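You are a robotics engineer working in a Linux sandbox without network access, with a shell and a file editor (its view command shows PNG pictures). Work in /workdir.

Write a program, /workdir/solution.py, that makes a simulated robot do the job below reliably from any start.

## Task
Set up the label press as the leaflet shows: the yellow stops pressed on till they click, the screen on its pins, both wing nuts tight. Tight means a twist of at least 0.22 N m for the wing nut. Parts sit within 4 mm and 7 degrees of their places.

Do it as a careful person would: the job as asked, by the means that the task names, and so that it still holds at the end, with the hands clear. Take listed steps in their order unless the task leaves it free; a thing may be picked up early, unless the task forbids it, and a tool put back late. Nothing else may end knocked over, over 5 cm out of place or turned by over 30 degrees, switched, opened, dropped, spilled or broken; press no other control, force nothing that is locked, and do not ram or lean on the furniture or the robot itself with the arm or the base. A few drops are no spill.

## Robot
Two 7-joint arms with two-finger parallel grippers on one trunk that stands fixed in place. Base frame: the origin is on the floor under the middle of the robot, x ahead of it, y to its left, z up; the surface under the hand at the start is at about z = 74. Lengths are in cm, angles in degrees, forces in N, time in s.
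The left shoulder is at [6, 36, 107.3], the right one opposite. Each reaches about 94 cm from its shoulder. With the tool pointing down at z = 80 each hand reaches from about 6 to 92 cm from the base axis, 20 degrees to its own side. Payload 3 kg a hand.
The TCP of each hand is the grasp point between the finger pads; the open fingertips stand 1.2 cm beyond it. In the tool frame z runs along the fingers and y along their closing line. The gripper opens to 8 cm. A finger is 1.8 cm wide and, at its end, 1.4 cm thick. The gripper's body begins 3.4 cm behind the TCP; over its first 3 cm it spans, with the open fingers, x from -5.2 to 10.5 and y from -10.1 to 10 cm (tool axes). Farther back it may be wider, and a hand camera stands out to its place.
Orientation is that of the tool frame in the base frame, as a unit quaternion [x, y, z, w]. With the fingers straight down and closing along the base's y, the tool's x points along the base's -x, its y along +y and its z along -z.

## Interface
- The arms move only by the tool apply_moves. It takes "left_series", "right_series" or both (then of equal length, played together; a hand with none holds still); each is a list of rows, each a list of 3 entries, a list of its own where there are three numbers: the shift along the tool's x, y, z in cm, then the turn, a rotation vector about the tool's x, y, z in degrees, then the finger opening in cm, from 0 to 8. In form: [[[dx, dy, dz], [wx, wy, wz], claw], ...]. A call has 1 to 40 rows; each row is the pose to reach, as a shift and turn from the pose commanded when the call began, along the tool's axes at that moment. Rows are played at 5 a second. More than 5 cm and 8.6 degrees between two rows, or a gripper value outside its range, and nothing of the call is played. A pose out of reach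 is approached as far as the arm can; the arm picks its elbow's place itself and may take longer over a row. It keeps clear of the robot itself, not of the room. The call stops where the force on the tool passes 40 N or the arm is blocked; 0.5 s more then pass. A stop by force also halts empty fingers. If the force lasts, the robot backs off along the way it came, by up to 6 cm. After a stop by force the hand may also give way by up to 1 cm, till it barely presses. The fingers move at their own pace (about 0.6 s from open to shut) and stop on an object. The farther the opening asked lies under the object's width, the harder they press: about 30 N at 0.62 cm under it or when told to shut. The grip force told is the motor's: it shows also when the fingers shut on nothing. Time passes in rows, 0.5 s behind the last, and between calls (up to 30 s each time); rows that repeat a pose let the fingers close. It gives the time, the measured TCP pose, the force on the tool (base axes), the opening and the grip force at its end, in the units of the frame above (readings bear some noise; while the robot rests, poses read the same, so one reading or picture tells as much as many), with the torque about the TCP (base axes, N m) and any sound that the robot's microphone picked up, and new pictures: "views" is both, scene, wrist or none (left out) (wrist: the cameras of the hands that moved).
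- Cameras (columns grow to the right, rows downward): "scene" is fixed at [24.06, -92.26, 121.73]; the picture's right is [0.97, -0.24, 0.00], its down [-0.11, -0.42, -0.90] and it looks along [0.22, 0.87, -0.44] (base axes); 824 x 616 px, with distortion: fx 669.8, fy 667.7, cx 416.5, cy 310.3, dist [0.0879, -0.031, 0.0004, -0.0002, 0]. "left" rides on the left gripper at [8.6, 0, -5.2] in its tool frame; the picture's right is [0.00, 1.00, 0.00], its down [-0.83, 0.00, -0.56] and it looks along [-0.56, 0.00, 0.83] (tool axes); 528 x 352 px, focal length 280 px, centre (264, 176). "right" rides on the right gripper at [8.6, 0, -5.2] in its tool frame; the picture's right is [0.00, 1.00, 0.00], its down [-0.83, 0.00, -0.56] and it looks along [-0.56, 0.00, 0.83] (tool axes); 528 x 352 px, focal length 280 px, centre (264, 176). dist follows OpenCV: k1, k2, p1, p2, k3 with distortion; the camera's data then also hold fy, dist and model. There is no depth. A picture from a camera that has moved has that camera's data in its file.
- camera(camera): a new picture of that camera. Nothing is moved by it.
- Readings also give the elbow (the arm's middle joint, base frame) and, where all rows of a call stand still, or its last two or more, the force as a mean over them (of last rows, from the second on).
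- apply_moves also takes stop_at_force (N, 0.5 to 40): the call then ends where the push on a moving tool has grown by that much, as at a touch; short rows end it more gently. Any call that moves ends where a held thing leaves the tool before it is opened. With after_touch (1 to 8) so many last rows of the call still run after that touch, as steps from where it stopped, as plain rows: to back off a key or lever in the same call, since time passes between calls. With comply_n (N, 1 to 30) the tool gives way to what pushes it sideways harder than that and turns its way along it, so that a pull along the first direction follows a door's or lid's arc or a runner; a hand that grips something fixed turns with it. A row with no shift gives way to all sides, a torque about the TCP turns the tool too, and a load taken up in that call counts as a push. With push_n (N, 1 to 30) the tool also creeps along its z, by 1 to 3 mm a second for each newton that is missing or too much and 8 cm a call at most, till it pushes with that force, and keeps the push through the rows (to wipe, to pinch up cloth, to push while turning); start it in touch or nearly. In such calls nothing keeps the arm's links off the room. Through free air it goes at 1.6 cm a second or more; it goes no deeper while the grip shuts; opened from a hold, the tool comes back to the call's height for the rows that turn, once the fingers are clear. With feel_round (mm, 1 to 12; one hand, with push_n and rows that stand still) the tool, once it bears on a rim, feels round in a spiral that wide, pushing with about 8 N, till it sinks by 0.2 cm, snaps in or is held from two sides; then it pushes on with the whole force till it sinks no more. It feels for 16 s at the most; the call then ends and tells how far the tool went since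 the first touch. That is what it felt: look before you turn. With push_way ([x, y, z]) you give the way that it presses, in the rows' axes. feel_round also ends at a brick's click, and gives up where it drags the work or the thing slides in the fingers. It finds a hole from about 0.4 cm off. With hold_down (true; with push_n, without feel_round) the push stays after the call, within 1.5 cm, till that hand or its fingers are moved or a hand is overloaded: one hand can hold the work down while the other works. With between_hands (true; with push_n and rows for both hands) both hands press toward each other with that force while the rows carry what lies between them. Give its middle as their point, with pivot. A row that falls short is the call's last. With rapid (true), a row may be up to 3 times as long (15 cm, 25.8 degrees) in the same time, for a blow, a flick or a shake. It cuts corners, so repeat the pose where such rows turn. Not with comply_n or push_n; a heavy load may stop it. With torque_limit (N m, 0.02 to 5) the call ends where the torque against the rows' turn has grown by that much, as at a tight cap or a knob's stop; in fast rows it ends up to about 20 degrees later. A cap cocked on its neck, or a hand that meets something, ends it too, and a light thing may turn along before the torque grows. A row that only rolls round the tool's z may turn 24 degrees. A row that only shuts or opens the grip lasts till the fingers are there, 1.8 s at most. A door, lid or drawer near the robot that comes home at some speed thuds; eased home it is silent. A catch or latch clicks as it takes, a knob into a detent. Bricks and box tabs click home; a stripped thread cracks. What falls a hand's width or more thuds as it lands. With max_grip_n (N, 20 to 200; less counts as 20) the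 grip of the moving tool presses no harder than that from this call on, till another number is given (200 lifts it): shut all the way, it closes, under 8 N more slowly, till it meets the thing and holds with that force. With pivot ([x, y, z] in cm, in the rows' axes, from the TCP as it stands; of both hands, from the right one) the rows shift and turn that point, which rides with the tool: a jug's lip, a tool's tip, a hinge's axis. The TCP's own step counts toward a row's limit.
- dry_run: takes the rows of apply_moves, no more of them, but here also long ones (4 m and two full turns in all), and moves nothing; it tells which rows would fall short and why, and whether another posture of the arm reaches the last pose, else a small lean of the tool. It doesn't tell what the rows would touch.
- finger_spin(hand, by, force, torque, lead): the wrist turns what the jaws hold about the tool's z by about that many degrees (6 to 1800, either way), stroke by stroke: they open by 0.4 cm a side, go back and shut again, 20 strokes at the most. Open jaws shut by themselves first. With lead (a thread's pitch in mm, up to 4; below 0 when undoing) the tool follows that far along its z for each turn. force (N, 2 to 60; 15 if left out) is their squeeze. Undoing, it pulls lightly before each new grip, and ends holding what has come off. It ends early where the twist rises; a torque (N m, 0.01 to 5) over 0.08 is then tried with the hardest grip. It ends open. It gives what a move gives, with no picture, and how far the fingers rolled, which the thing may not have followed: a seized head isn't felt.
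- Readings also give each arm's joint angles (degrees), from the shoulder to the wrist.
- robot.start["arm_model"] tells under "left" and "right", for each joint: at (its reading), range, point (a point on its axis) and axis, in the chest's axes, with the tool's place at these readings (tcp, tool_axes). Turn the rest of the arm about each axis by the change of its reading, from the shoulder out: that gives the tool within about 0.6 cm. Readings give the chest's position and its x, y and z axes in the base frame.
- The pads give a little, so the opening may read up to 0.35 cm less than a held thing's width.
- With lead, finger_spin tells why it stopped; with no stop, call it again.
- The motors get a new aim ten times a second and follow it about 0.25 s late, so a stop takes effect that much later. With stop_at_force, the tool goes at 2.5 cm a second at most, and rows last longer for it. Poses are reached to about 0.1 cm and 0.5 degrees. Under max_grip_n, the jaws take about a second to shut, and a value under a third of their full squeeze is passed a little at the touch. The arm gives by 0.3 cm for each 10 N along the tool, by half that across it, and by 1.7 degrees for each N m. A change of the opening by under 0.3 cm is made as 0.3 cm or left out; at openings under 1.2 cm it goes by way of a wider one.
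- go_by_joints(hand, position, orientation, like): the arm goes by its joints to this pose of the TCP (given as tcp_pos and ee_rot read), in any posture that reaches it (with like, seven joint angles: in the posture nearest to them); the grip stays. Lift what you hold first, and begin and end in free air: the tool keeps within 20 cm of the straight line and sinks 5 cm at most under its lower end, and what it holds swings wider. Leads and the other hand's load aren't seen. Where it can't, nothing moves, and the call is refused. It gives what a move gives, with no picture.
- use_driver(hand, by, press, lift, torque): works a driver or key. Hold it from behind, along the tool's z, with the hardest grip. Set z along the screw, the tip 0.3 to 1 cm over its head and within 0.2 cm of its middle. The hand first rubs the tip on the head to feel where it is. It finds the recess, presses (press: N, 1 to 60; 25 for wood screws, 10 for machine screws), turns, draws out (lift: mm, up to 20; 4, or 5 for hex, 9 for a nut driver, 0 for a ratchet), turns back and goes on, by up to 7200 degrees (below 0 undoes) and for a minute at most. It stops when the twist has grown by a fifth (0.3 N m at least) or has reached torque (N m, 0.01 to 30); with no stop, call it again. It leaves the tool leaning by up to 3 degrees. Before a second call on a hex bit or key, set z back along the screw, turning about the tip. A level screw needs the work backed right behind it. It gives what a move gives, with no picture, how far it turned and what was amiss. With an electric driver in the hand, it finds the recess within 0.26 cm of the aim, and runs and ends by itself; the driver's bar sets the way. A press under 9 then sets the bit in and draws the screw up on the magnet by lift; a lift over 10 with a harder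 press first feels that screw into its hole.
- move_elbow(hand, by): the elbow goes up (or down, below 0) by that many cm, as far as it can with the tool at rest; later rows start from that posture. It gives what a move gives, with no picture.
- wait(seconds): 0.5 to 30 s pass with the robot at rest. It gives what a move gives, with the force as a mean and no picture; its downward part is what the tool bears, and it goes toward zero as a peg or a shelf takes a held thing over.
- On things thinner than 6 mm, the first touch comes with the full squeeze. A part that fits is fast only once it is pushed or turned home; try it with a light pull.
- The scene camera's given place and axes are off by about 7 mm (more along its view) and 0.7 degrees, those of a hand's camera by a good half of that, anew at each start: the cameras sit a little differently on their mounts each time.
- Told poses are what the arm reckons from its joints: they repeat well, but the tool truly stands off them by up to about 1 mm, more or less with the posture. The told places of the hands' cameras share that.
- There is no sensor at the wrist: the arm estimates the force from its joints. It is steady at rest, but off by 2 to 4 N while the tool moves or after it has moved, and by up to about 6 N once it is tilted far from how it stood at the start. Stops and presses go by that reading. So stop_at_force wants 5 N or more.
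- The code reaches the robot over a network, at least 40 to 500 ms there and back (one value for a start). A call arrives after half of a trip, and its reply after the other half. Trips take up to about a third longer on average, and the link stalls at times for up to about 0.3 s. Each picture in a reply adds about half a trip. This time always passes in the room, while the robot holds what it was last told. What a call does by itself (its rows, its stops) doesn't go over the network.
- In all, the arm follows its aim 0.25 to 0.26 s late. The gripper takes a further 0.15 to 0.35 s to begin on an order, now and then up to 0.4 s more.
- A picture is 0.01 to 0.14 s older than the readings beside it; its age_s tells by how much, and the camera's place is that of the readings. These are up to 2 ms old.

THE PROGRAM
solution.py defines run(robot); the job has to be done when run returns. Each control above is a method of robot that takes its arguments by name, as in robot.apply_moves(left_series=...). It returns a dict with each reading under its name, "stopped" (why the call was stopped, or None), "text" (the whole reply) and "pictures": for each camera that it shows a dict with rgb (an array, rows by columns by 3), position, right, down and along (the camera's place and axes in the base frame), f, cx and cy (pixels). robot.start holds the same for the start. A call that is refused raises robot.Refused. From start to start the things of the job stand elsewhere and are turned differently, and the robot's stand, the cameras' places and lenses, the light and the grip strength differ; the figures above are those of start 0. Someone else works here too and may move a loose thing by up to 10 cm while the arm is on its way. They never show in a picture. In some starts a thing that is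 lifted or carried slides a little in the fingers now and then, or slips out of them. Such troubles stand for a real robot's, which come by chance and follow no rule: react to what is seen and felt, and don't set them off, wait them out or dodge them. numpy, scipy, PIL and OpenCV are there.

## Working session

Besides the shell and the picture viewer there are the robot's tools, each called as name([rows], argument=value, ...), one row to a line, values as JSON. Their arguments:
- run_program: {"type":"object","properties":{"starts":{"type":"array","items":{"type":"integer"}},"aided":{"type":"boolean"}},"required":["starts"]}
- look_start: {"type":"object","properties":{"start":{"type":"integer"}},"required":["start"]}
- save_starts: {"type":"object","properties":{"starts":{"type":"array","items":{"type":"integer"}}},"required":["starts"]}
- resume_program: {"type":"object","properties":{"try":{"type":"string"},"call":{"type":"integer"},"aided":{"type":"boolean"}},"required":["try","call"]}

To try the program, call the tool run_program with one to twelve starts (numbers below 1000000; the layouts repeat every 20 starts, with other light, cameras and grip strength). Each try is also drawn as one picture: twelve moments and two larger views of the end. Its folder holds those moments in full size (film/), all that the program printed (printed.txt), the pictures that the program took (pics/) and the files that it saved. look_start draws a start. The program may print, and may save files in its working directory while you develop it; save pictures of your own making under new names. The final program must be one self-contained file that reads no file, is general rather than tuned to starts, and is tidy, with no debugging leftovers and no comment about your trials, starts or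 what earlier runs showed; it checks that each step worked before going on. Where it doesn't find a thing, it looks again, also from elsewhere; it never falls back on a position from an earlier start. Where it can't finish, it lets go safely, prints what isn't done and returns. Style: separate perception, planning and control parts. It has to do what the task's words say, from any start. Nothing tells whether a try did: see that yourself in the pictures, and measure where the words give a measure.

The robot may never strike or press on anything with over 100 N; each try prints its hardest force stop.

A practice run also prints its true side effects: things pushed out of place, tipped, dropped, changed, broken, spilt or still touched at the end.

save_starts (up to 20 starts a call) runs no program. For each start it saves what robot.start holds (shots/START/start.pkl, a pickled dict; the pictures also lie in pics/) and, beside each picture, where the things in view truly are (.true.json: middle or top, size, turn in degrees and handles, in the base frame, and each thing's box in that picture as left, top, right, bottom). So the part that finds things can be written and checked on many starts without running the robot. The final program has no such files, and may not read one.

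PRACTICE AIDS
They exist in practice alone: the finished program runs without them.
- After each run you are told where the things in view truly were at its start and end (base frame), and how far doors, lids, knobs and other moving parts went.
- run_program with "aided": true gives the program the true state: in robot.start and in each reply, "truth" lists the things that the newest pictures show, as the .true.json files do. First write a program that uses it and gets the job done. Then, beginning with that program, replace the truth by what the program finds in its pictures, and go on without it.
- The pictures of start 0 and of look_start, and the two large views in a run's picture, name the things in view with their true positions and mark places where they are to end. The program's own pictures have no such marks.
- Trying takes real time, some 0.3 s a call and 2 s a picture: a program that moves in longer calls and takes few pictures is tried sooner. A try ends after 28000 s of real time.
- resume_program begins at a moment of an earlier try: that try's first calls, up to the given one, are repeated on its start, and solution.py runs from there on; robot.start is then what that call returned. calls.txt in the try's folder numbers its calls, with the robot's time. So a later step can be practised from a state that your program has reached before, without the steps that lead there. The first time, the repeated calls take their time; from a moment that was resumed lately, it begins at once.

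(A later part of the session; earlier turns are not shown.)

run_program(starts=[1,2,6,9], aided=true)

```text
start 1: the program ran to its end; ended at 1251 s after 616 calls; force stops 0; side effects: none; picture: runs/023_start1/film.png
truly, at the start (base frame, cm): white platen middle [71.8, 43.0, 75.0], turned -44.0 degrees; rubber screen rest middle [43.3, -3.4, 75.1], turned -133.0 degrees; rubber screen rest middle [53.3, -24.1, 75.1], turned -176.0 degrees; printing screen middle [70.0, 24.0, 75.0], turned -1.0 degrees; clamp bar middle [67.9, -26.2, 75.5], turned -86.0 degrees; thick washer middle [67.1, -37.5, 75.3], turned -86.0 degrees; counterweight middle [53.5, 17.7, 74.6], turned -113.0 degrees; thick washer middle [67.5, -42.9, 75.3], turned -86.0 degrees; counterweight middle [57.7, 44.4, 74.6], turned -177.0 degrees; squeegee middle [69.2, -55.5, 77.0], turned 178.0 degrees; ink pot middle [54.3, 25.6, 76.8], turned -98.0 degrees; yellow lay stop middle [45.2, -33.5, 74.7], turned -156.0 degrees; yellow lay stop middle [44.3, -17.1, 74.7], turned 33.0 degrees; yellow lay stop middle [42.8, -26.8, 74.7], turned -58.0 degrees; wing nut middle [77.2, -22.9, 74.7], turned 178.0 degrees; wing nut middle [44.8, -46.7, 74.7], turned 53.0 degrees
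truly, at the end (base frame, cm): white platen middle [57.1, -3.0, 76.5], turned -91.0 degrees; rubber screen rest middle [48.9, 2.0, 76.6], turned -133.0 degrees; rubber screen rest middle [48.9, -8.0, 76.6], turned -178.0 degrees; printing screen middle [57.0, -3.0, 78.8], turned -90.0 degrees; clamp bar middle [67.0, -3.0, 80.1], turned 91.0 degrees; thick washer middle [67.0, 2.0, 80.5], turned 1.0 degrees; counterweight middle [73.6, -3.0, 80.4], turned -158.0 degrees; thick washer middle [67.0, -8.1, 80.5], turned 0.0 degrees; counterweight middle [73.6, -3.0, 79.2], turned 154.0 degrees; squeegee middle [56.0, -15.5, 78.9], turned 90.0 degrees; ink pot middle [56.2, 9.0, 78.3], turned -173.0 degrees; wing nut middle [67.0, -8.0, 81.7], turned -34.0 degrees; wing nut middle [67.0, 2.0, 81.7], turned 161.0 degrees; slotted block middle [57.5, -41.5, 75.5], turned -90.0 degrees
ALL DONE

start 2: the program ran to its end; ended at 1949 s after 728 calls; force stops 2, the hardest at 40 N; side effects: none; picture: runs/023_start2/film.png
truly, at the start (base frame, cm): white platen middle [57.4, 39.9, 75.0], turned -66.0 degrees; rubber screen rest middle [39.3, -12.1, 75.1], turned -94.0 degrees; rubber screen rest middle [59.0, -63.2, 75.1], turned -57.0 degrees; printing screen middle [64.6, 19.7, 75.0], turned -86.0 degrees; clamp bar middle [64.2, -38.4, 75.5], turned -89.0 degrees; thick washer middle [62.8, -49.7, 75.3], turned -89.0 degrees; counterweight middle [39.1, 2.4, 74.6], turned 121.0 degrees; thick washer middle [62.9, -55.1, 75.3], turned -89.0 degrees; counterweight middle [39.6, 11.9, 74.6], turned 47.0 degrees; squeegee middle [43.7, -48.0, 77.0], turned 104.0 degrees; ink pot middle [47.8, 26.3, 76.8], turned -168.0 degrees; yellow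 lay stop middle [53.2, -30.5, 74.7], turned -170.0 degrees; yellow lay stop middle [37.6, -29.1, 74.7], turned -61.0 degrees; yellow lay stop middle [65.1, -60.9, 74.7], turned 158.0 degrees; wing nut middle [39.6, -54.7, 74.7], turned 46.0 degrees; wing nut middle [46.3, -57.9, 74.7], turned 177.0 degrees
truly, at the end (base frame, cm): rubber screen rest middle [44.1, -18.0, 76.6], turned -95.0 degrees; rubber screen rest middle [44.0, -8.0, 76.6], turned -58.0 degrees; printing screen middle [52.0, -13.0, 78.8], turned -90.0 degrees; clamp bar middle [62.0, -12.9, 80.1], turned 90.0 degrees; thick washer middle [62.0, -17.9, 80.5], turned -89.0 degrees; counterweight middle [39.1, 2.4, 74.6], turned 121.0 degrees; thick washer middle [62.0, -7.9, 80.5], turned 1.0 degrees; counterweight middle [39.6, 11.9, 74.6], turned 47.0 degrees; squeegee middle [50.0, -39.1, 77.0], turned 104.0 degrees; ink pot middle [47.8, 26.3, 76.8], turned -168.0 degrees; wing nut middle [39.9, -54.6, 74.7], turned 43.0 degrees; wing nut middle [51.0, -63.8, 74.7], turned -23.0 degrees; slotted block middle [52.5, -51.5, 75.5], turned -90.0 degrees; ribbed rest middle [64.2, -43.7, 74.6], turned -90.0 degrees
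FAILED 10 the wing nut could not be brought to its place

start 6: the program crashed; ended at 1092 s after 486 calls; force stops 0; side effects: press nut is still touched; picture: runs/023_start6/film.png
truly, at the start (base frame, cm): white platen middle [79.9, 53.8, 75.0], turned -79.0 degrees; rubber screen rest middle [63.7, -13.1, 75.1], turned 111.0 degrees; rubber screen rest middle [48.4, -34.0, 75.1], turned 174.0 degrees; printing screen middle [63.6, 36.0, 75.0], turned -13.0 degrees; clamp bar middle [72.2, -20.9, 75.5], turned -79.0 degrees; thick washer middle [72.8, -32.1, 75.3], turned -79.0 degrees; counterweight middle [43.0, 17.0, 74.6], turned 141.0 degrees; thick washer middle [73.8, -37.4, 75.3], turned -79.0 degrees; counterweight middle [49.1, 30.4, 74.6], turned -104.0 degrees; squeegee middle [58.6, -44.2, 77.0], turned 36.0 degrees; ink pot middle [44.7, 43.4, 76.8], turned 168.0 degrees; yellow lay stop middle [52.6, -18.6, 74.7], turned 14.0 degrees; yellow lay stop middle [47.2, -15.1, 74.7], turned 16.0 degrees; yellow lay stop middle [55.1, -13.6, 74.7], turned 45.0 degrees; wing nut middle [62.9, -19.6, 74.7], turned 97.0 degrees; wing nut middle [48.1, -38.0, 74.7], turned 1.0 degrees
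truly, at the end (base frame, cm): white platen middle [57.1, 7.0, 76.5], turned -90.0 degrees; rubber screen rest middle [48.9, 2.0, 76.6], turned 68.0 degrees; rubber screen rest middle [49.0, 12.0, 76.6], turned 100.0 degrees; printing screen middle [57.0, 7.0, 78.8], turned -90.0 degrees; clamp bar middle [67.0, 6.9, 80.1], turned 90.0 degrees; counterweight middle [43.0, 17.0, 74.6], turned 141.0 degrees; thick washer middle [67.0, 2.0, 80.5], turned -90.0 degrees; counterweight middle [49.1, 30.4, 74.6], turned -104.0 degrees; squeegee middle [58.6, -44.2, 77.0], turned 36.0 degrees; ink pot middle [44.7, 43.4, 76.8], turned 168.0 degrees; wing nut middle [67.0, 12.0, 81.7], turned 164.0 degrees; wing nut middle [67.0, 2.0, 82.2], turned 178.0 degrees; hinged press rail middle [68.6, 7.0, 78.5], turned to -0.0 degrees (shut 0.0, open 35.0); label press leaflet middle [90.3, 12.1, 87.3], turned -74.0 degrees; ribbed rest middle [73.1, -26.3, 74.6], turned -80.0 degrees; slotted block middle [57.5, -31.5, 75.5], turned -90.0 degrees
truly, parts that move: hinged press rail turns from 0 (shut) to 35 (open) degrees: -0 at the start, -0 to -0 on the way, -0 at the end
Traceback (most recent call last):
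  File "solution.py", line 2007, in run
    try: f.install(seat)
         ~~~~~~~~~^^^^^^
  File "solution.py", line 1680, in install
    if self.advance(seat):
       ~~~~~~~~~~~~^^^^^^
  File "solution.py", line 1953, in g
    try: r=f(*a,**k)
           ~^^^^^^^^
  File "solution.py", line 1702, in advance
    self.mount(transfer.give, seat)
    ~~~~~~~~~~^^^^^^^^^^^^^^^^^^^^^
  File "solution.py", line 1989, in g
    try: return f(*a,**k)
                ~^^^^^^^^
  File "solution.py", line 1953, in g
    try: r=f(*a,**k)
           ~^^^^^^^^
  File "solution.py", line 1815, in mount
    if not any(self.insert(shift(*offset) @ tool, seat) for offset in self.SEARCH):
           ~~~^^^^^^^^^^^^^^^^^^^^^^^^^^^^^^^^^^^^^^^^^^^^^^^^^^^^^^^^^^^^^^^^^^^^
  File "solution.py", line 1815, in <genexpr>
    if not any(self.insert(shift(*offset) @ tool, seat) for offset in self.SEARCH):
               ~~~~~~~~~~~^^^^^^^^^^^^^^^^^^^^^^^^^^^^^
  File "solution.py", line 1953, in g
    try: r=f(*a,**k)
           ~^^^^^^^^
  File "solution.py", line 1831, in insert
    return Wrench(arm, arm.pose @ self.load.pose).engage()
           ~~~~~~~~~~~~~~~~~~~~~~~~~~~~~~~~~~~~~~~~~~~~~^^
  File "solution.py", line 1873, in engage
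    arm.play([arm.measured])
    ~~~~~~~~^^^^^^^^^^^^^^^^
  File "solution.py", line 1471, in play
    stopped = self.read(self.robot.apply_moves(**{self.side + "_series": rows}, **options))
                        ~~~~~~~~~~~~~~~~~~~~~~^^^^^^^^^^^^^^^^^^^^^^^^^^^^^^^^^^^^^^^^^^^^
  File "solution.py", line 1916, in g
    s.n+=1; d=f(**kw); s.last=d if 'left_tcp_pos' in d else s.last; t=d.get('truth')
              ~^^^^^^
Refused: row 1 steps farther than a row can; nothing moved

start 9: the program crashed; ended at 2210 s after 875 calls; force stops 0; side effects: none; picture: runs/023_start9/film.png
truly, at the start (base frame, cm): white platen middle [66.4, 36.2, 75.0], turned -113.0 degrees; rubber screen rest middle [49.9, -30.2, 75.1], turned 30.0 degrees; rubber screen rest middle [51.2, -36.0, 75.1], turned 122.0 degrees; printing screen middle [67.9, 14.9, 75.0], turned 4.0 degrees; clamp bar middle [77.7, -41.8, 75.5], turned -95.0 degrees; thick washer middle [75.3, -52.8, 75.3], turned -95.0 degrees; counterweight middle [48.8, 15.2, 74.6], turned 69.0 degrees; thick washer middle [74.8, -58.2, 75.3], turned -95.0 degrees; counterweight middle [41.2, -4.8, 74.6], turned 0.0 degrees; squeegee middle [41.7, -23.9, 77.0], turned 12.0 degrees; ink pot middle [53.3, 33.7, 76.8], turned 170.0 degrees; yellow lay stop middle [57.2, -60.9, 74.7], turned -29.0 degrees; yellow lay stop middle [69.1, -61.0, 74.7], turned -84.0 degrees; yellow lay stop middle [76.0, -67.5, 74.7], turned -87.0 degrees; wing nut middle [62.4, -40.1, 74.7], turned 118.0 degrees; wing nut middle [42.9, -13.2, 74.7], turned 149.0 degrees
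truly, at the end (base frame, cm): rubber screen rest middle [49.0, -8.0, 76.6], turned 107.0 degrees; rubber screen rest middle [49.0, -18.1, 76.6], turned 122.0 degrees; printing screen middle [57.0, -13.0, 78.8], turned -90.0 degrees; clamp bar middle [66.9, -13.0, 80.1], turned -90.0 degrees; thick washer middle [67.1, -8.0, 80.5], turned -180.0 degrees; counterweight middle [73.6, -13.0, 80.4], turned 69.0 degrees; thick washer middle [66.9, -18.0, 80.5], turned -89.0 degrees; counterweight middle [73.5, -13.0, 79.2], turned 0.0 degrees; squeegee middle [55.9, -25.5, 78.9], turned 91.0 degrees; ink pot middle [56.1, -0.9, 78.3], turned 171.0 degrees; wing nut middle [67.0, -8.0, 81.7], turned -34.0 degrees; wing nut middle [67.0, -18.0, 81.7], turned 139.0 degrees; hinged press rail middle [68.6, -13.0, 78.5], turned to -0.0 degrees (shut 0.0, open 35.0); slotted block middle [57.5, -51.5, 75.5], turned -90.0 degrees; ribbed rest middle [77.2, -47.0, 74.6], turned -95.0 degrees; label press leaflet middle [91.5, -8.2, 87.3], turned -93.0 degrees
truly, parts that move: hinged press rail turns from 0 (shut) to 35 (open) degrees: -0 at the start, -0 to -0 on the way, -0 at the end
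ALL DONE
Traceback (most recent call last):
  File "solution.py", line 2010, in run
    place.park()
    ~~~~~~~~~~^^
  File "solution.py", line 1561, in park
    self.go(arm, tool_pose((40, 58 * arm.outward, 103)))
    ~~~~~~~^^^^^^^^^^^^^^^^^^^^^^^^^^^^^^^^^^^^^^^^^^^^^
  File "solution.py", line 1554, in go
    arm.travel(route(arm.kinematics, relief, arm.pose, goal, arm.opening, bodies, clearance))
    ~~~~~~~~~~^^^^^^^^^^^^^^^^^^^^^^^^^^^^^^^^^^^^^^^^^^^^^^^^^^^^^^^^^^^^^^^^^^^^^^^^^^^^^^^
  File "solution.py", line 1975, in g
    try: return f(s,poses)
                ~^^^^^^^^^
  File "solution.py", line 1488, in travel
    raise Setback(f"the {self.side} arm did not get through")
<run_path>.Setback: the left arm did not get through
```

```bash
cd /workdir; cat > dev/ev.sh <<'EOF'
#!/bin/bash
# notable events of a run
for f in runs/$1*/dev.txt; do echo "## $f"; grep -E "SETBACK|MISSED|FELL|FAILED|look_near|overlook|NONE|ROUGH| ! " $f | grep -v "None snap\|torque grew\|advance SETBACK" | cut -c1-${2:-170} | head -${3:-30}; done
EOF
chmod +x dev/ev.sh; dev/ev.sh 023; grep -n "engage" runs/023*/dev.txt | cut -c1-200
```

```text
## runs/023_start1/dev.txt
[32] overlook
[132] insert MISSED
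[135] insert MISSED
[138] insert MISSED
[141] insert MISSED
[144] insert MISSED
[528] right FELL SHORT at [ 39.4 -57.6 102.8] yaw -1 pitch 0 goal [ 40. -58. 103.] yaw -0 pitch -0 27 joints [ 25. -40. -55. 147. -36.  64.  -4.] [-33. -23.  -0. 149.   0
[528] take SETBACK the right arm did not get through
[605] insert MISSED
## runs/023_start2/dev.txt
[32] overlook
[78] set_down SETBACK the place for the yellow stop is taken
[98] take SETBACK the yellow stop is not where it was
[102] look_near yellow stop [ 53.21 -30.58  74.68] True [array([ 37.63, -29.09,  74.68]), array([ 65.15, -60.91,  74.68]), array([ 53.17, -30.64,  74.68])]
[110] left FELL SHORT at [ 36.6 -29.3 103.3] yaw -151 pitch 44 goal [ 37.1 -29.4  81.6] yaw -150 pitch 52 50 joints [ 58.  44.  28.  67. -60.  94. -61.] [ 78.  41.  -4.  
[110] take SETBACK the left arm did not get through
[112] left FELL SHORT at [ 36.6 -29.3 103.3] yaw -151 pitch 44 goal [ 37.1 -29.4  81.6] yaw -150 pitch 52 11 joints [ 58.  44.  28.  67. -60.  94. -61.] [ 78.  41.  -4.  
[112] take SETBACK the left arm did not get through
[186] left FELL SHORT at [ 35.  -25.2  85. ] yaw -57 pitch -0 goal [ 41.8 -36.5  81.6] yaw -58 pitch -32 48 joints [ 40.  42.  28.  96. -26.  48.  23.] [65. 38.  0. 97. -
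[186] take SETBACK the left arm did not get through
[196] left FELL SHORT at [ 42.  -36.3  81.9] yaw -92 pitch -0 goal [ 43.1 -36.8  82. ] yaw 165 pitch 53 44 joints [ 62.  76.   4.  32.  -4.  72. -27.] [ 64.  79.  -0.  28
[197] set_down SETBACK the left arm did not get through
[233] insert MISSED
[236] insert MISSED
[239] insert MISSED
[242] insert MISSED
[282] take SETBACK the yellow stop is not where it was
[286] look_near yellow stop [ 52.12 -35.28  75.09] True [array([ 52.12, -35.3 ,  75.09])]
[294] take SETBACK the yellow stop is not where it was
[298] look_near yellow stop [ 52.2  -35.29  75.09] True [array([ 52.12, -35.32,  75.09])]
[306] take SETBACK the yellow stop is not where it was
[311] look_near yellow stop [ 52.16 -35.3   75.09] True [array([ 52.12, -35.33,  75.09])]
[371]   ! apply_moves stopped in row 14 (right hand): the force on the tool changed by as much as was asked; the commanded pose now lies on the row's li snap
[509]   ! apply_moves stopped in row 1 (right hand): the force on the tool passed its limit at 40 N (the readings are from after the stop); the commande 
[532] take SETBACK the wing nut is not where it was
[538] look_near wing nut [ 39.73 -54.68  74.75] True [array([ 46.35, -57.95,  74.75]), array([ 39.93, -54.56,  74.66])]
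[548] set_down SETBACK the place for the wing nut is taken
[557] recheck SETBACK the wing nut is not where it was
[557] take SETBACK the wing nut is not where it was
[563] look_near wing nut [ 45.01 -61.05  74.75] True [array([ 39.93, -54.56,  74.66]), array([ 44.9 , -60.74,  74.75])]
## runs/023_start6/dev.txt
[32] overlook
[421] right FELL SHORT at [ 47.4 -37.3  81.2] yaw 0 pitch 0 goal [ 48.1 -37.6  81.3] yaw 1 pitch -0 23 joints [ 29.  13. -27. 152.  20.  18. -17.] [ -2.  11.   0. 153.   
[421] take SETBACK the right arm did not get through
[445] take SETBACK the wing nut is not where it was
[449] look_near wing nut [ 52.79 -17.    74.75] True [array([ 51.37, -12.79,  74.75])]
## runs/023_start9/dev.txt
[32] overlook
[67] recheck SETBACK the yellow stop is not where it was
[67] take SETBACK the yellow stop is not where it was
[71] look_near yellow stop [ 57.41 -60.77  74.68] True [array([ 69.29, -61.  ,  74.68]), array([ 76.12, -67.36,  74.68]), array([ 51.79, -61.49,  74.68])]
[176]   ! apply_moves stopped in row 14 (right hand): the force on the tool changed by as much as was asked; the commanded pose now lies on the row's li snap
[402] next_transfer wing nut ROUGH right [ 42.9 -12.8  75.3] yaw -165 pitch -0 c7 -> [43.8  6.9 75.3] yaw -45 pitch 0 c3 
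[419] recheck SETBACK the wing nut is not where it was
[419] take SETBACK the wing nut is not where it was
[424] look_near wing nut [44.12  7.09 74.75] True [array([44.2 ,  5.86, 74.75])]
[562]   ! apply_moves stopped in row 15 (left hand): the held thing left the tool; the commanded pose is now the measured one 
[562] left FELL SHORT at [56.1  0.5 87. ] yaw -72 pitch -0 goal [56.1 -0.9 87.1] yaw -75 pitch -0 18 joints [  0.  33.  37. 112. -28.  44. -18.] [ 35.  27.  -0. 114.  -1.
[563] mount SETBACK the ink pot is not where it was
[568] look_near ink pot [56.08  0.48 75.  ] True [array([50.12,  5.72, 76.83])]
[603] insert MISSED
[607] insert MISSED
[610] insert MISSED
[613] insert MISSED
[616] insert MISSED
[619] insert MISSED
[622] insert MISSED
[625] insert MISSED
[628] insert MISSED
[631] insert MISSED
[634] insert MISSED
[637] insert MISSED
[640] insert MISSED
[643] insert MISSED
[646] insert MISSED
[646] mount SETBACK the squeegee does not go into its place
[667] insert MISSED
runs/023_start1/dev.txt:228:[379]   engage None True 0.0 1.8589459181253858
runs/023_start1/dev.txt:274:[475]   engage None True 0.0 1.8666402062483058
runs/023_start6/dev.txt:210:[369]   engage None True 0.0 1.8419452569008996
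runs/023_start9/dev.txt:206:[352]   engage None True 0.0 1.8272719612885453
runs/023_start9/dev.txt:258:[463]   engage None True 0.0 1.8213115629873045
```

```bash
cd /workdir && sed -n 1,22p runs/023_start2/dev.txt | cut -c1-200; echo ...; awk -F'[][]' '$2>=100 && $2<=200' runs/023_start2/dev.txt | cut -c1-230 | grep -v "pre-grip\|fit-guess\|in hand"; grep -h "lies on the row" runs/023_start2/dev.txt | head -1
```

```text
[32] overlook
[44] elbow [  -3.   21.   26.  122.  -15.   40. -136.]
[59] elbow [  29.   42.   17.   86.  -14.   54. -120.]
[60] == checkpoint step 0
[60] next_transfer yellow stop  right [ 53.3 -31.3  75.6] yaw -82 pitch 52 c4 -> [ 52.5 -35.8  75.9] yaw 120 pitch -33 c3 
[62] recheck yellow stop q 0.60 cert 0.1 [ 53.25 -30.58  74.68] [53.2, -30.5, 74.7]
[65] elbow [ -4. -25. -29. 148. -14.  55. -23.]
[67] elbow [-34.  29.  26. 129.  47.  54.  33.]
[68] recheck yellow stop q 0.91 cert 0.1 [ 53.24 -30.57  74.68] [53.2, -30.5, 74.7]
[70]   pre-grip q 0.87
[71] lower 5 short 0.02 miss [-0.03  0.  ] F [-0.1  0.   3.6]
[72] set_opening 0.0 gap 1.29 grip 40.9
[73]   fit-guess [0.01 0.02 0.01] 0.72
[73] take in hand off nominal [-0.03  0.01  0.02]
[76] elbow [ -32.   25.   24.  129.   20.   51. -144.]
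[77]   slide [ 0.08 -0.   -0.01] 0.2 0.79 0.66 first [ 0.13  0.   -0.07] 2.4 gap 0.0
[78] lower 5 short 2.85 miss [ 0.03 -0.02] F [-1.6  0.4 -0.6]
[78] set_down SETBACK the place for the yellow stop is taken
[78] advance SETBACK the place for the yellow stop is taken
[81]   slide [ 0.07 -0.   -0.  ] 0.4 0.79 0.81 first [ 0.13  0.   -0.07] 2.4 gap 0.0
[82] lower 5 short -0.03 miss [-0.04 -0.04] F [-1.2  1.4  1.4]
[85] next_transfer yellow stop  right [ 53.3 -31.3  75.6] yaw -83 pitch 52 c4 -> [ 52.5 -35.8  75.9] yaw 120 pitch -33 c3 
...
[102] look_near yellow stop [ 53.21 -30.58  74.68] True [array([ 37.63, -29.09,  74.68]), array([ 65.15, -60.91,  74.68]), array([ 53.17, -30.64,  74.68])]
[102] next_transfer yellow stop  left [ 37.6 -29.1  75.3] yaw 27 pitch 0 c0 -> [ 42.  -35.   75.3] yaw 180 pitch 0 c2 
[104] elbow [  60.   -1.  -46.  159.   -4.   30. -189.]
[105] recheck yellow stop q 0.69 cert 2.2 [ 37.73 -29.05  74.68] [37.6, -29.1, 74.7]
[105] next_transfer yellow stop  left [ 37.1 -29.4  75.6] yaw -150 pitch 52 c3 -> [ 43.1 -35.   75.9] yaw -0 pitch -33 c3 
[110] left FELL SHORT at [ 36.6 -29.3 103.3] yaw -151 pitch 44 goal [ 37.1 -29.4  81.6] yaw -150 pitch 52 50 joints [ 58.  44.  28.  67. -60.  94. -61.] [ 78.  41.  -4.  68. -40.  85. -67.]
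[110] take SETBACK the left arm did not get through
[110] advance SETBACK the left arm did not get through
[110] next_transfer yellow stop  left [ 37.1 -29.4  75.6] yaw -150 pitch 52 c18 -> [ 43.1 -35.   75.9] yaw -0 pitch -33 c3 
[112] left FELL SHORT at [ 36.6 -29.3 103.3] yaw -151 pitch 44 goal [ 37.1 -29.4  81.6] yaw -150 pitch 52 11 joints [ 58.  44.  28.  67. -60.  94. -61.] [ 78.  41.  -4.  68. -40.  85. -67.]
[112] take SETBACK the left arm did not get through
[112] advance SETBACK the left arm did not get through
[112] next_transfer yellow stop  left [ 37.7 -29.1  75.3] yaw 30 pitch -0 c0 -> [76.   7.  75.3] yaw -0 pitch 0 c0 
[115] recheck yellow stop q 0.69 cert 2.7 [ 37.64 -29.1   74.68] [37.6, -29.1, 74.7]
[118] lower 5 short -0.01 miss [-0.01  0.04] F [-0.4 -1.1  1.8]
[119] set_opening 0.0 gap 1.29 grip 41.0
[122]   slide [-0.02 -0.    0.01] 0.2 0.66 0.64 first [ 0.03  0.   -0.02] 1.5 gap 0.0
[123] lower 5 short 0.09 miss [ 0.02 -0.02] F [-0.4 -0.9  3.8]
[126] next_transfer yellow stop  left [75.3  7.  75.6] yaw -2 pitch -32 c3 -> [50.3  9.9 75.9] yaw 75 pitch 53 c3 
[128] recheck yellow stop q 0.77 cert 6.8 [76.12  7.14 74.68] [76.0, 7.1, 74.7]
[131] lower 5 short -0.03 miss [-0.04  0.04] F [ 0.3 -1.2  2.5]
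[132] set_opening 0.0 gap 1.29 grip 41.0
[135] elbow [ -7.  29.  25. 130.  66.  46.  34.]
[136]   slide [-0.03  0.   -0.04] -1.2 0.8 0.64 first [ 0.4  -0.   -0.29] 1.5 gap 0.0
[137] lower 5 short 0.00 miss [0.02 0.05] F [0.6 0.1 2.4]
[140] next_transfer yellow stop  left [50.1  9.2 75.9] yaw -0 pitch -0 c0 -> [55.  -9.3 77.4] yaw -45 pitch 0 c1 FINAL
[142] recheck yellow stop q 0.73 cert 9.3 [50.06  9.27 75.09] [50.0, 9.3, 75.1]
[145] lower 5 short 0.02 miss [-0.02 -0.03] F [0.4 0.3 1.4]
[146] set_opening 0.0 gap 1.32 grip 40.6
[149]   slide [-0.02  0.   -0.03] -0.9 0.71 0.67 first [0.01 0.   0.  ] -3.3 gap 0.0
[151]   slide [-0.02  0.   -0.02] -0.6 0.71 0.78 first [0.01 0.   0.  ] -3.3 gap 0.0
[151]   press [ 0.01  0.01 -0.02] 0.81
[153] lower 12 short 0.17 miss [-0.01  0.01] F [-1.4 -1.7  4.1]
[154]   ! apply_moves None snap
[154] lower 28 short 1.12 miss [ 0.01 -0.02] F [-7.   5.7 23.6]
[160]   confirm [0.02 0.01 0.02] 0.82
[160] == checkpoint step 1
[160] next_transfer yellow stop  right [ 65.  -61.6  75.6] yaw 74 pitch -32 c3 -> [ 54.5 -38.2  75.9] yaw 60 pitch 53 c4 
[164] recheck yellow stop q 0.56 cert 0.6 [ 65.13 -60.95  74.68] [65.1, -60.9, 74.7]
[164] next_transfer yellow stop  right [ 65.1 -61.   75.3] yaw -111 pitch -0 c0 -> [ 42.  -37.   75.3] yaw -60 pitch 0 c4 
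[166] elbow [-45.  35.  19. 105.  -4.  42. -95.]
[167] recheck yellow stop q 0.91 cert 2.9 [ 65.16 -60.85  74.68] [65.1, -60.9, 74.7]
[169] recheck yellow stop q 0.81 cert 4.2 [ 65.15 -60.94  74.68] [65.1, -60.9, 74.7]
[172] lower 5 short -0.04 miss [0.01 0.04] F [0.7 0.7 2.6]
[173] set_opening 0.0 gap 1.29 grip 41.0
[176]   slide [-0.06  0.    0.02] -0.4 0.59 0.58 first [ 0.23 -0.   -0.14] 1.7 gap 0.0
[177] lower 5 short 0.01 miss [ 0.14 -0.01] F [-0.3  0.8  3.5]
[180] next_transfer yellow stop  left [ 41.8 -36.5  75.6] yaw -58 pitch -32 c4 -> [ 43.1 -36.8  75.9] yaw 165 pitch 53 c3 
[183] elbow [ -7. -25. -25. 148. -12.  55. -23.]
[186] left FELL SHORT at [ 35.  -25.2  85. ] yaw -57 pitch -0 goal [ 41.8 -36.5  81.6] yaw -58 pitch -32 48 joints [ 40.  42.  28.  96. -26.  48.  23.] [65. 38.  0. 97. -0. 45.  8.]
[186] take SETBACK the left arm did not get through
[186] advance SETBACK the left arm did not get through
[186] next_transfer yellow stop  left [ 41.8 -36.5  75.6] yaw -58 pitch -32 c19 -> [ 43.1 -36.8  75.9] yaw 165 pitch 53 c3 
[188] recheck yellow stop q 0.77 cert 8.4 [ 42.19 -37.02  74.68] [42.1, -37.0, 74.7]
[191] lower 5 short -0.01 miss [-0.04  0.05] F [-0.5  0.5  2.1]
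[192] set_opening 0.0 gap 1.29 grip 40.9
[196] left FELL SHORT at [ 42.  -36.3  81.9] yaw -92 pitch -0 goal [ 43.1 -36.8  82. ] yaw 165 pitch 53 44 joints [ 62.  76.   4.  32.  -4.  72. -27.] [ 64.  79.  -0.  28.  -0.  73. -28.]
[197] set_down SETBACK the left arm did not get through
[197] advance SETBACK the left arm did not get through
[199]   slide [-0.13  0.    0.15] -0.8 0.46 0.52 first [ 0.53 -0.   -0.43] 2.9 gap 0.0
[200] lower 5 short 0.07 miss [0.01 0.02] F [0.  1.6 5.2]
[371]   ! apply_moves stopped in row 14 (right hand): the force on the tool changed by as much as was asked; the commanded pose now lies on the row's li snap
```

```bash
cd /workdir && awk -F'[][]' '$2>=118 && $2<=152' runs/023_start1/dev.txt | cut -c1-150; echo;  awk -F'[][]' '$2>=222 && $2<=250' runs/023_start2/dev.txt | cut -c1-150; echo; awk -F'[][]' '$2>=268 && $2<=284' runs/023_start2/dev.txt | cut -c1-150
```

```text
[120] recheck yellow stop q 0.79 cert 7.8 [ 46.79 -28.98  75.09] [46.8, -29.0, 75.1]
[122]   pre-grip q 0.74
[123] lower 5 short 0.03 miss [ 0.04 -0.03] F [-1.2  0.  -0.7]
[124] set_opening 0.0 gap 1.33 grip 29.6
[125]   fit-guess [ 0.   -0.01  0.  ] 0.55
[125] take in hand off nominal [0.02 0.   0.02]
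[127]   slide [ 0.12 -0.   -0.12] -3.2 0.69 0.78 first [-0.14  0.    0.08] -1.2 gap 0.0
[129]   slide [-0.03 -0.    0.  ] -2.1 0.69 0.68 first [-0.14  0.    0.08] -1.2 gap 0.0
[129]   press [ 0.04 -0.    0.04] 0.79
[131] lower 12 short 1.11 miss [ 0.12 -0.09] F [-1.5  0.1  0.3]
[132] lower 12 short 1.10 miss [-0.04  0.02] F [-0.6 -1.1  1.4]
[132] insert MISSED
[134] lower 12 short 0.48 miss [-0.09  0.01] F [-0.1 -0.8 -0.2]
[135] lower 12 short 0.48 miss [0. 0.] F [-0.1 -1.2 -1. ]
[135] insert MISSED
[137] lower 12 short 1.13 miss [0.08 0.03] F [-1.5 -0.3 -0.8]
[138] lower 12 short 1.11 miss [ 0.02 -0.04] F [-1.5 -0.7 -1.6]
[138] insert MISSED
[140] lower 12 short 1.14 miss [-0.03  0.05] F [-1.1 -0.6  0.6]
[141] lower 12 short 1.14 miss [0. 0.] F [-1.6 -0.2  1.2]
[141] insert MISSED
[143] lower 12 short 1.13 miss [-0.02 -0.06] F [ 0.2 -0.2 -0.2]
[144] lower 12 short 1.13 miss [ 0.01 -0.01] F [ 0.2 -0.5 -0.8]
[144] insert MISSED
[146] lower 12 short 0.44 miss [0.01 0.15] F [ 0.9 -0.9 -0.2]
[147] lower 28 short 1.15 miss [ 0.02 -0.04] F [-0.1 -1.   0.7]
[148]   ! apply_moves None snap
[148] lower 35 short 0.83 miss [0.02 0.01] F [-5.2  6.3 18.3]

[223]   pre-grip q 0.76
[224] lower 5 short 0.01 miss [ 0.02 -0.02] F [ 1.4 -0.6  2. ]
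[225] set_opening 0.0 gap 1.29 grip 41.4
[226]   fit-guess [-0.06  0.01  0.  ] 0.69
[226] take in hand off nominal [ 0.02 -0.    0.02]
[228]   slide [ 0.09 -0.   -0.1 ] -3.2 0.77 0.75 first [-0.08  0.    0.01] -1.2 gap 0.0
[230]   slide [-0.07 -0.    0.03] -1.9 0.77 0.76 first [-0.08  0.    0.01] -1.2 gap 0.0
[230]   press [0.02 0.   0.  ] 0.83
[232] lower 12 short 1.02 miss [ 0.04 -0.09] F [ 0.2 -1.   0.8]
[233] lower 12 short 1.00 miss [-0.01  0.01] F [ 0.3 -0.5  2.6]
[233] insert MISSED
[235] lower 12 short 1.04 miss [-0.06  0.02] F [ 0.6 -0.2  1.2]
[236] lower 12 short 1.01 miss [0.01 0.  ] F [-0.5 -0.4  0.1]
[236] insert MISSED
[238] lower 12 short 1.05 miss [0.08 0.03] F [-1.6 -1.   2.1]
[239] lower 12 short 1.05 miss [-0.01 -0.01] F [0.4 0.3 1.6]
[239] insert MISSED
[241] lower 12 short 1.08 miss [-0.01 -0.09] F [-2.1  0.2  2.4]
[242] lower 12 short 1.08 miss [-0.03  0.  ] F [-1.1 -0.2  2.8]
[242] insert MISSED
[244] lower 12 short 0.08 miss [0.06 0.1 ] F [3.5 0.9 4.1]
[245]   ! apply_moves None snap
[245] lower 28 short 1.19 miss [ 0.05 -0.01] F [-6.   9.  29.1]

[268] lower 5 short 0.12 miss [-0.02  0.01] F [ 1.2 -0.1  5.7]
[271] next_transfer yellow stop  right [ 52.1 -35.2  75.9] yaw -0 pitch -0 c0 -> [ 46.7 -13.   77.4] yaw -0 pitch 0 c1 FINAL
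[273] recheck yellow stop q 0.60 cert 5.4 [ 52.14 -35.28  75.09] [52.1, -35.3, 75.1]
[273] next_transfer yellow stop  right [ 53.1 -35.8  75.6] yaw -30 pitch 52 c7 -> [50.5  9.  75.9] yaw 180 pitch -33 c4 
[276] recheck yellow stop q 0.86 cert 13.1 [ 52.12 -35.28  75.09] [52.1, -35.3, 75.1]
[278]   pre-grip q 0.97
[279] lower 5 short 0.33 miss [ 0.08 -0.04] F [1.8 0.2 2.2]
[282] take SETBACK the yellow stop is not where it was
[282] advance SETBACK the yellow stop is not where it was
```

```bash
cd /workdir && wc -l src/*.py dev/*.py && cat src/50_control.py
```

```text
    15 src/00_head.py
   184 src/10_geometry.py
    82 src/20_kit.py
   165 src/22_kinds.py
    23 src/24_seats.py
   196 src/30_perception.py
    98 src/32_detection.py
    86 src/33_things.py
    40 src/34_calibration.py
   112 src/35_scene.py
    12 src/36_in_hand.py
   100 src/40_planning.py
   269 src/42_planner.py
    38 src/44_routes.py
   108 src/50_control.py
   122 src/52_job.py
   254 src/54_fitter.py
     6 dev/build.py
     3 dev/ed.py
    63 dev/edge0.py
    35 dev/explore_lib.py
    43 dev/fit_press.py
    29 dev/fit_press2.py
    18 dev/handeye.py
    91 dev/harness.py
    58 dev/load.py
    14 dev/mont.py
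    31 dev/offplan.py
    12 dev/prep.py
    36 dev/tri.py
    10 dev/x_hand.py
    27 dev/x_nut.py
     9 dev/x_reach.py
    11 dev/x_run.py
    31 dev/x_survey.py
  2431 total

# ======================================================================================
# Control
# ======================================================================================

class Setback(Exception):
    """A step did not go as planned."""


class Lost(Setback):
    """A thing is not where it was thought to be."""

    def __init__(self, thing, around=None):
        super().__init__(f"the {thing.kind.name} is not where it was")
        self.thing, self.around = thing, thing.middle if around is None else around


class Arm:
    """One arm. It keeps track of the pose that it was last told, since all moves count from that."""

    def __init__(self, robot, side):
        self.robot, self.side = robot, side
        self.outward = 1 if side == "left" else -1
        self.camera = Camera()
        chest = shift(*robot.start["chest position"])
        chest[:3, :3] = np.array(robot.start["chest axes"]).T
        self.kinematics = Kinematics(robot.start["arm_model"][side], chest)
        self.skew, self.heard = np.zeros(3), ""
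        self.read(robot.start)
        self.pose, self.opening = self.measured.copy(), min(8.0, self.gap)

    def read(self, reply):
        self.measured = shift(*(reply[self.side + "_tcp_pos"] + self.skew))
        self.measured[:3, :3] = Rotation.from_quat(reply[self.side + "_ee_rot"]).as_matrix()
        self.gap = reply[self.side + "_finger_gap"]
        self.joints = np.array(reply[self.side + "_joint angles"])
        self.heard += str(reply.get("heard") or "")
        return reply.get("stopped")

    def rebase(self, offset):
        """Shifts all of this arm's poses, so that both arms agree on where things are."""
        self.camera.bias = shift(*offset) @ self.camera.bias
        self.skew, self.pose, self.measured = self.skew + offset, shift(*offset) @ self.pose, shift(*offset) @ self.measured

    def play(self, poses, **options):
        """Goes through the poses. Gives what stopped the tool, or None."""
        for first in range(0, len(poses), 40):
            part = poses[first:first + 40]
            moves = inverse(self.pose) @ part
            rows = [[move[:3, 3].tolist(), rotation_vector(move).tolist(), float(self.opening)] for move in moves]
            stopped = self.read(self.robot.apply_moves(**{self.side + "_series": rows}, **options))
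            self.pose = self.measured.copy() if stopped else part[-1]
            if stopped:
                return stopped
        return None

    def arrived(self):
        miss = pose_error(inverse(self.pose) @ self.measured)
        return np.linalg.norm(miss[:3]) < 0.7 and np.linalg.norm(miss[3:]) < 2.5

    def travel(self, poses):
        """Goes through free air."""
        stopped = self.play(poses) if poses else None
        if not stopped and not self.arrived():
            self.read(self.robot.wait(seconds=1.0))
        if stopped or not self.arrived():
            self.pose = self.measured.copy()
            raise Setback(f"the {self.side} arm did not get through")

    def move(self, goal, step=4.0):
        self.travel(path_between(self.pose, goal, self.kinematics.yaw_change(self.pose, goal), step))

    def raise_elbow(self):
        """The elbow sags as the wrist rolls, and that takes up the arm's reach."""
        if abs(self.joints[2]) > 25:
            self.read(self.robot.move_elbow(hand=self.side, by=20))

    def set_opening(self, opening):
        self.opening = float(np.clip(opening, 0, 8))
        self.play([self.pose])

    def lower(self, goal, force, slow=0.6):
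        """Comes gently down to a pose, slowly over the last stretch. Gives how far above it a touch stopped the tool."""
        near = shift(z=slow) @ goal
        poses = path_between(self.pose, near, step=0.45) if self.pose[2, 3] > near[2, 3] else []
        poses += path_between(poses[-1] if poses else self.pose, goal, step=0.1)
        self.play(poses or [goal], stop_at_force=force)
        return self.measured[2, 3] - goal[2, 3]

    def spin(self, axis, angle, step, **options):
        """Turns clockwise about an upright axis through a point. Gives what stopped the tool, or None."""
        centre = shift(*axis)
        return self.play([centre @ turn(z=-part) @ inverse(centre) @ self.pose for part in spread(0, angle, step)[1:]], **options)

    def release(self, opening):
        """Stops pressing, lets go and draws the fingers straight up."""
        self.play([self.measured])
        self.set_opening(opening)
        self.move(shift(z=3.0) @ self.pose, step=1.0)

    def look(self):
        """A new picture. The camera's place also tells most finely where the tool stands."""
        view = View(self.robot.camera(camera=self.side)["pictures"][self.side], self.camera, self.gap)
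        change = 0.5 * (view.tool[:3, 3] - self.measured[:3, 3])
        self.skew = self.skew + change
        self.measured[:3, 3] += change
        self.pose = view.tool
        return view
```

```bash
cd /workdir && cat src/52_job.py
```

```text
class Workplace:
    """Both arms, of which one works while the other waits aside, and what they have seen."""

    SURVEY = [(40, 56, 22), (64, 54, 15), (64, 32, 15), (40, 32, 22), (40, 8, 22), (64, 8, 15)]
    TOUR = [(0, 25, 2, 26), (-45, -5, 0, 22), (40, 0, 3, 24), (90, 0, 12, 22), (125, 25, 4, 24), (170, 0, 3, 22)]
    NOOKS = [(0, 0), (17, 10), (17, -10)]

    def __init__(self, robot):
        self.arms = [Arm(robot, "left"), Arm(robot, "right")]
        self.scene, self.working = None, None

    def by_readiness(self):
        return sorted(self.arms, key=lambda arm: arm is not self.working)

    def go(self, arm, goal, load=None):
        """Brings the tool to a pose over all that is in the way."""
        if self.working is not arm:
            self.park()
            self.working = arm
        if self.scene is None:
            return arm.move(goal)
        relief = Relief(self.scene, load and load.thing)
        bodies, clearance = ([(load.thing.kind.shape, load.pose)], 2.0) if load else ([], 3.0)
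        arm.travel(route(arm.kinematics, relief, arm.pose, goal, arm.opening, bodies, clearance))
        arm.raise_elbow()

    def park(self):
        arm = self.working
        if arm is not None:
            arm.move(at_height(arm.pose, max(arm.pose[2, 3], TABLE + 18)))
            self.go(arm, tool_pose((40, 58 * arm.outward, 103)))
            self.working = None

    def overlook(self):
        """Pictures of the whole table."""
        views = []
        for arm in self.by_readiness():
            for x, y, pitch in self.SURVEY:
                self.go(arm, tool_pose((x, y * arm.outward, 102.5), 0, pitch))
                views.append(arm.look())
        return views

    def tour(self, arm, press):
        """Pictures of the press from many sides."""
        views = []
        for yaw, pitch, ahead, distance in self.TOUR:
            poses = [viewing_pose(carry(press, (ahead, aside * arm.outward, 2)), distance, -arm.outward * yaw, pitch * share)
                     for aside in (0, 4, 8, 12) for share in (1, 0.4, 0)]
            poses = [pose for pose, room in zip(poses, arm.kinematics.postures(poses)[1]) if room > 8]
            if poses:
                self.go(arm, poses[0])
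                views.append(arm.look())
        return views

    def get_to_know(self):
        """Finds the press, corrects both cameras by it, and finds all the rest."""
        for arm in self.arms:
            self.working = arm
            arm.move(at_height(arm.pose, 104))
            self.park()
        views = self.overlook()
        for arm in self.arms:
            arm.camera.table_colour = table_colour([view for view in views if view.camera is arm.camera])
        found = Chart(views, (20, -45), (100, 45), 0.5).find(PRESSES.stances[0].patches, TABLE, np.arange(-45, 46, 3), 20)
        if not found:
            raise Setback("the press is not in sight")
        self.scene = Scene(found[0][1])
        self.scene.survey(views)
        sightings = {arm: calibrate(arm.camera, self.tour(arm, self.scene.press), self.scene.press) for arm in self.by_readiness()}
        if any(pose is None for pose in sightings.values()):
            raise Setback("the pictures of the press do not agree")
        mean = sum(sightings.values()) / 2
        self.scene = Scene(flat_pose(*mean[:2, 3], TABLE, heading(mean[:, 0])))
        for arm, pose in sightings.items():
            arm.rebase(self.scene.press[:3, 3] - pose[:3, 3])
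        self.scene.survey([view.renewed() for view in views])

    def look_at(self, target, yaws, distance, pitches):
        """A picture of a point, in a list that is empty if no arm gets there."""
        choice = vantage(self.scene, self.by_readiness(), target, yaws, distance, pitches)
        if choice is None:
            return []
        self.go(*choice)
        return [choice[0].look()]

    def look_near(self, kind, around):
        """Looks for a missing thing on the table and on the press near a point. True if it is there."""
        views = []
        for yaw in (0, 70, -70):
            views += self.look_at(around, yaw + np.array([0, 20, -20, 40, -40, 180]), 31, (25, 12, 0))
            if len(views) > 1 and self.scene.detect(kind, views, around, 16):
                return True
        return bool(views) and self.scene.detect(kind, views, around, 16, Scene.LEVELS)

    def find_again(self, kind, around=None):
        """Looks for a missing thing near a point, then all over the table, and then on and behind the press."""
        if around is not None and self.look_near(kind, around):
            return
        self.scene.survey(self.overlook())
        for x, y in self.NOOKS:
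            if not self.scene.missing(kind) or self.look_near(kind, carry(self.scene.press, (x, y, 2))):
                return

    def inspect(self, thing):
        """Looks at a stop's end, to tell which way its hole points. True if that is the other way than was thought."""
        axis = thing.pose[:3, 2]
        yaws = [heading(axis) + back + aside for aside in (0, 20, -20, 40, -40) for back in (0, 180)]
        views = self.look_at(thing.middle, yaws, 19, (-8, 4) if abs(axis[2]) < 0.5 else (20, 8))
        if views:
            self.recheck(thing, views)
        return axis @ thing.pose[:3, 2] < 0

    def recheck(self, thing, views):
        """Brings a loose thing's pose up to date."""
        others = self.scene.bodies(thing)
        seen = settle(views, thing.kind, thing.pose, others, 0.6)
        if seen.quality < Scene.SURE:
            raise Lost(thing)
        thing.pose, thing.quality = seen.pose, seen.quality
        orient(thing, views, others)
```

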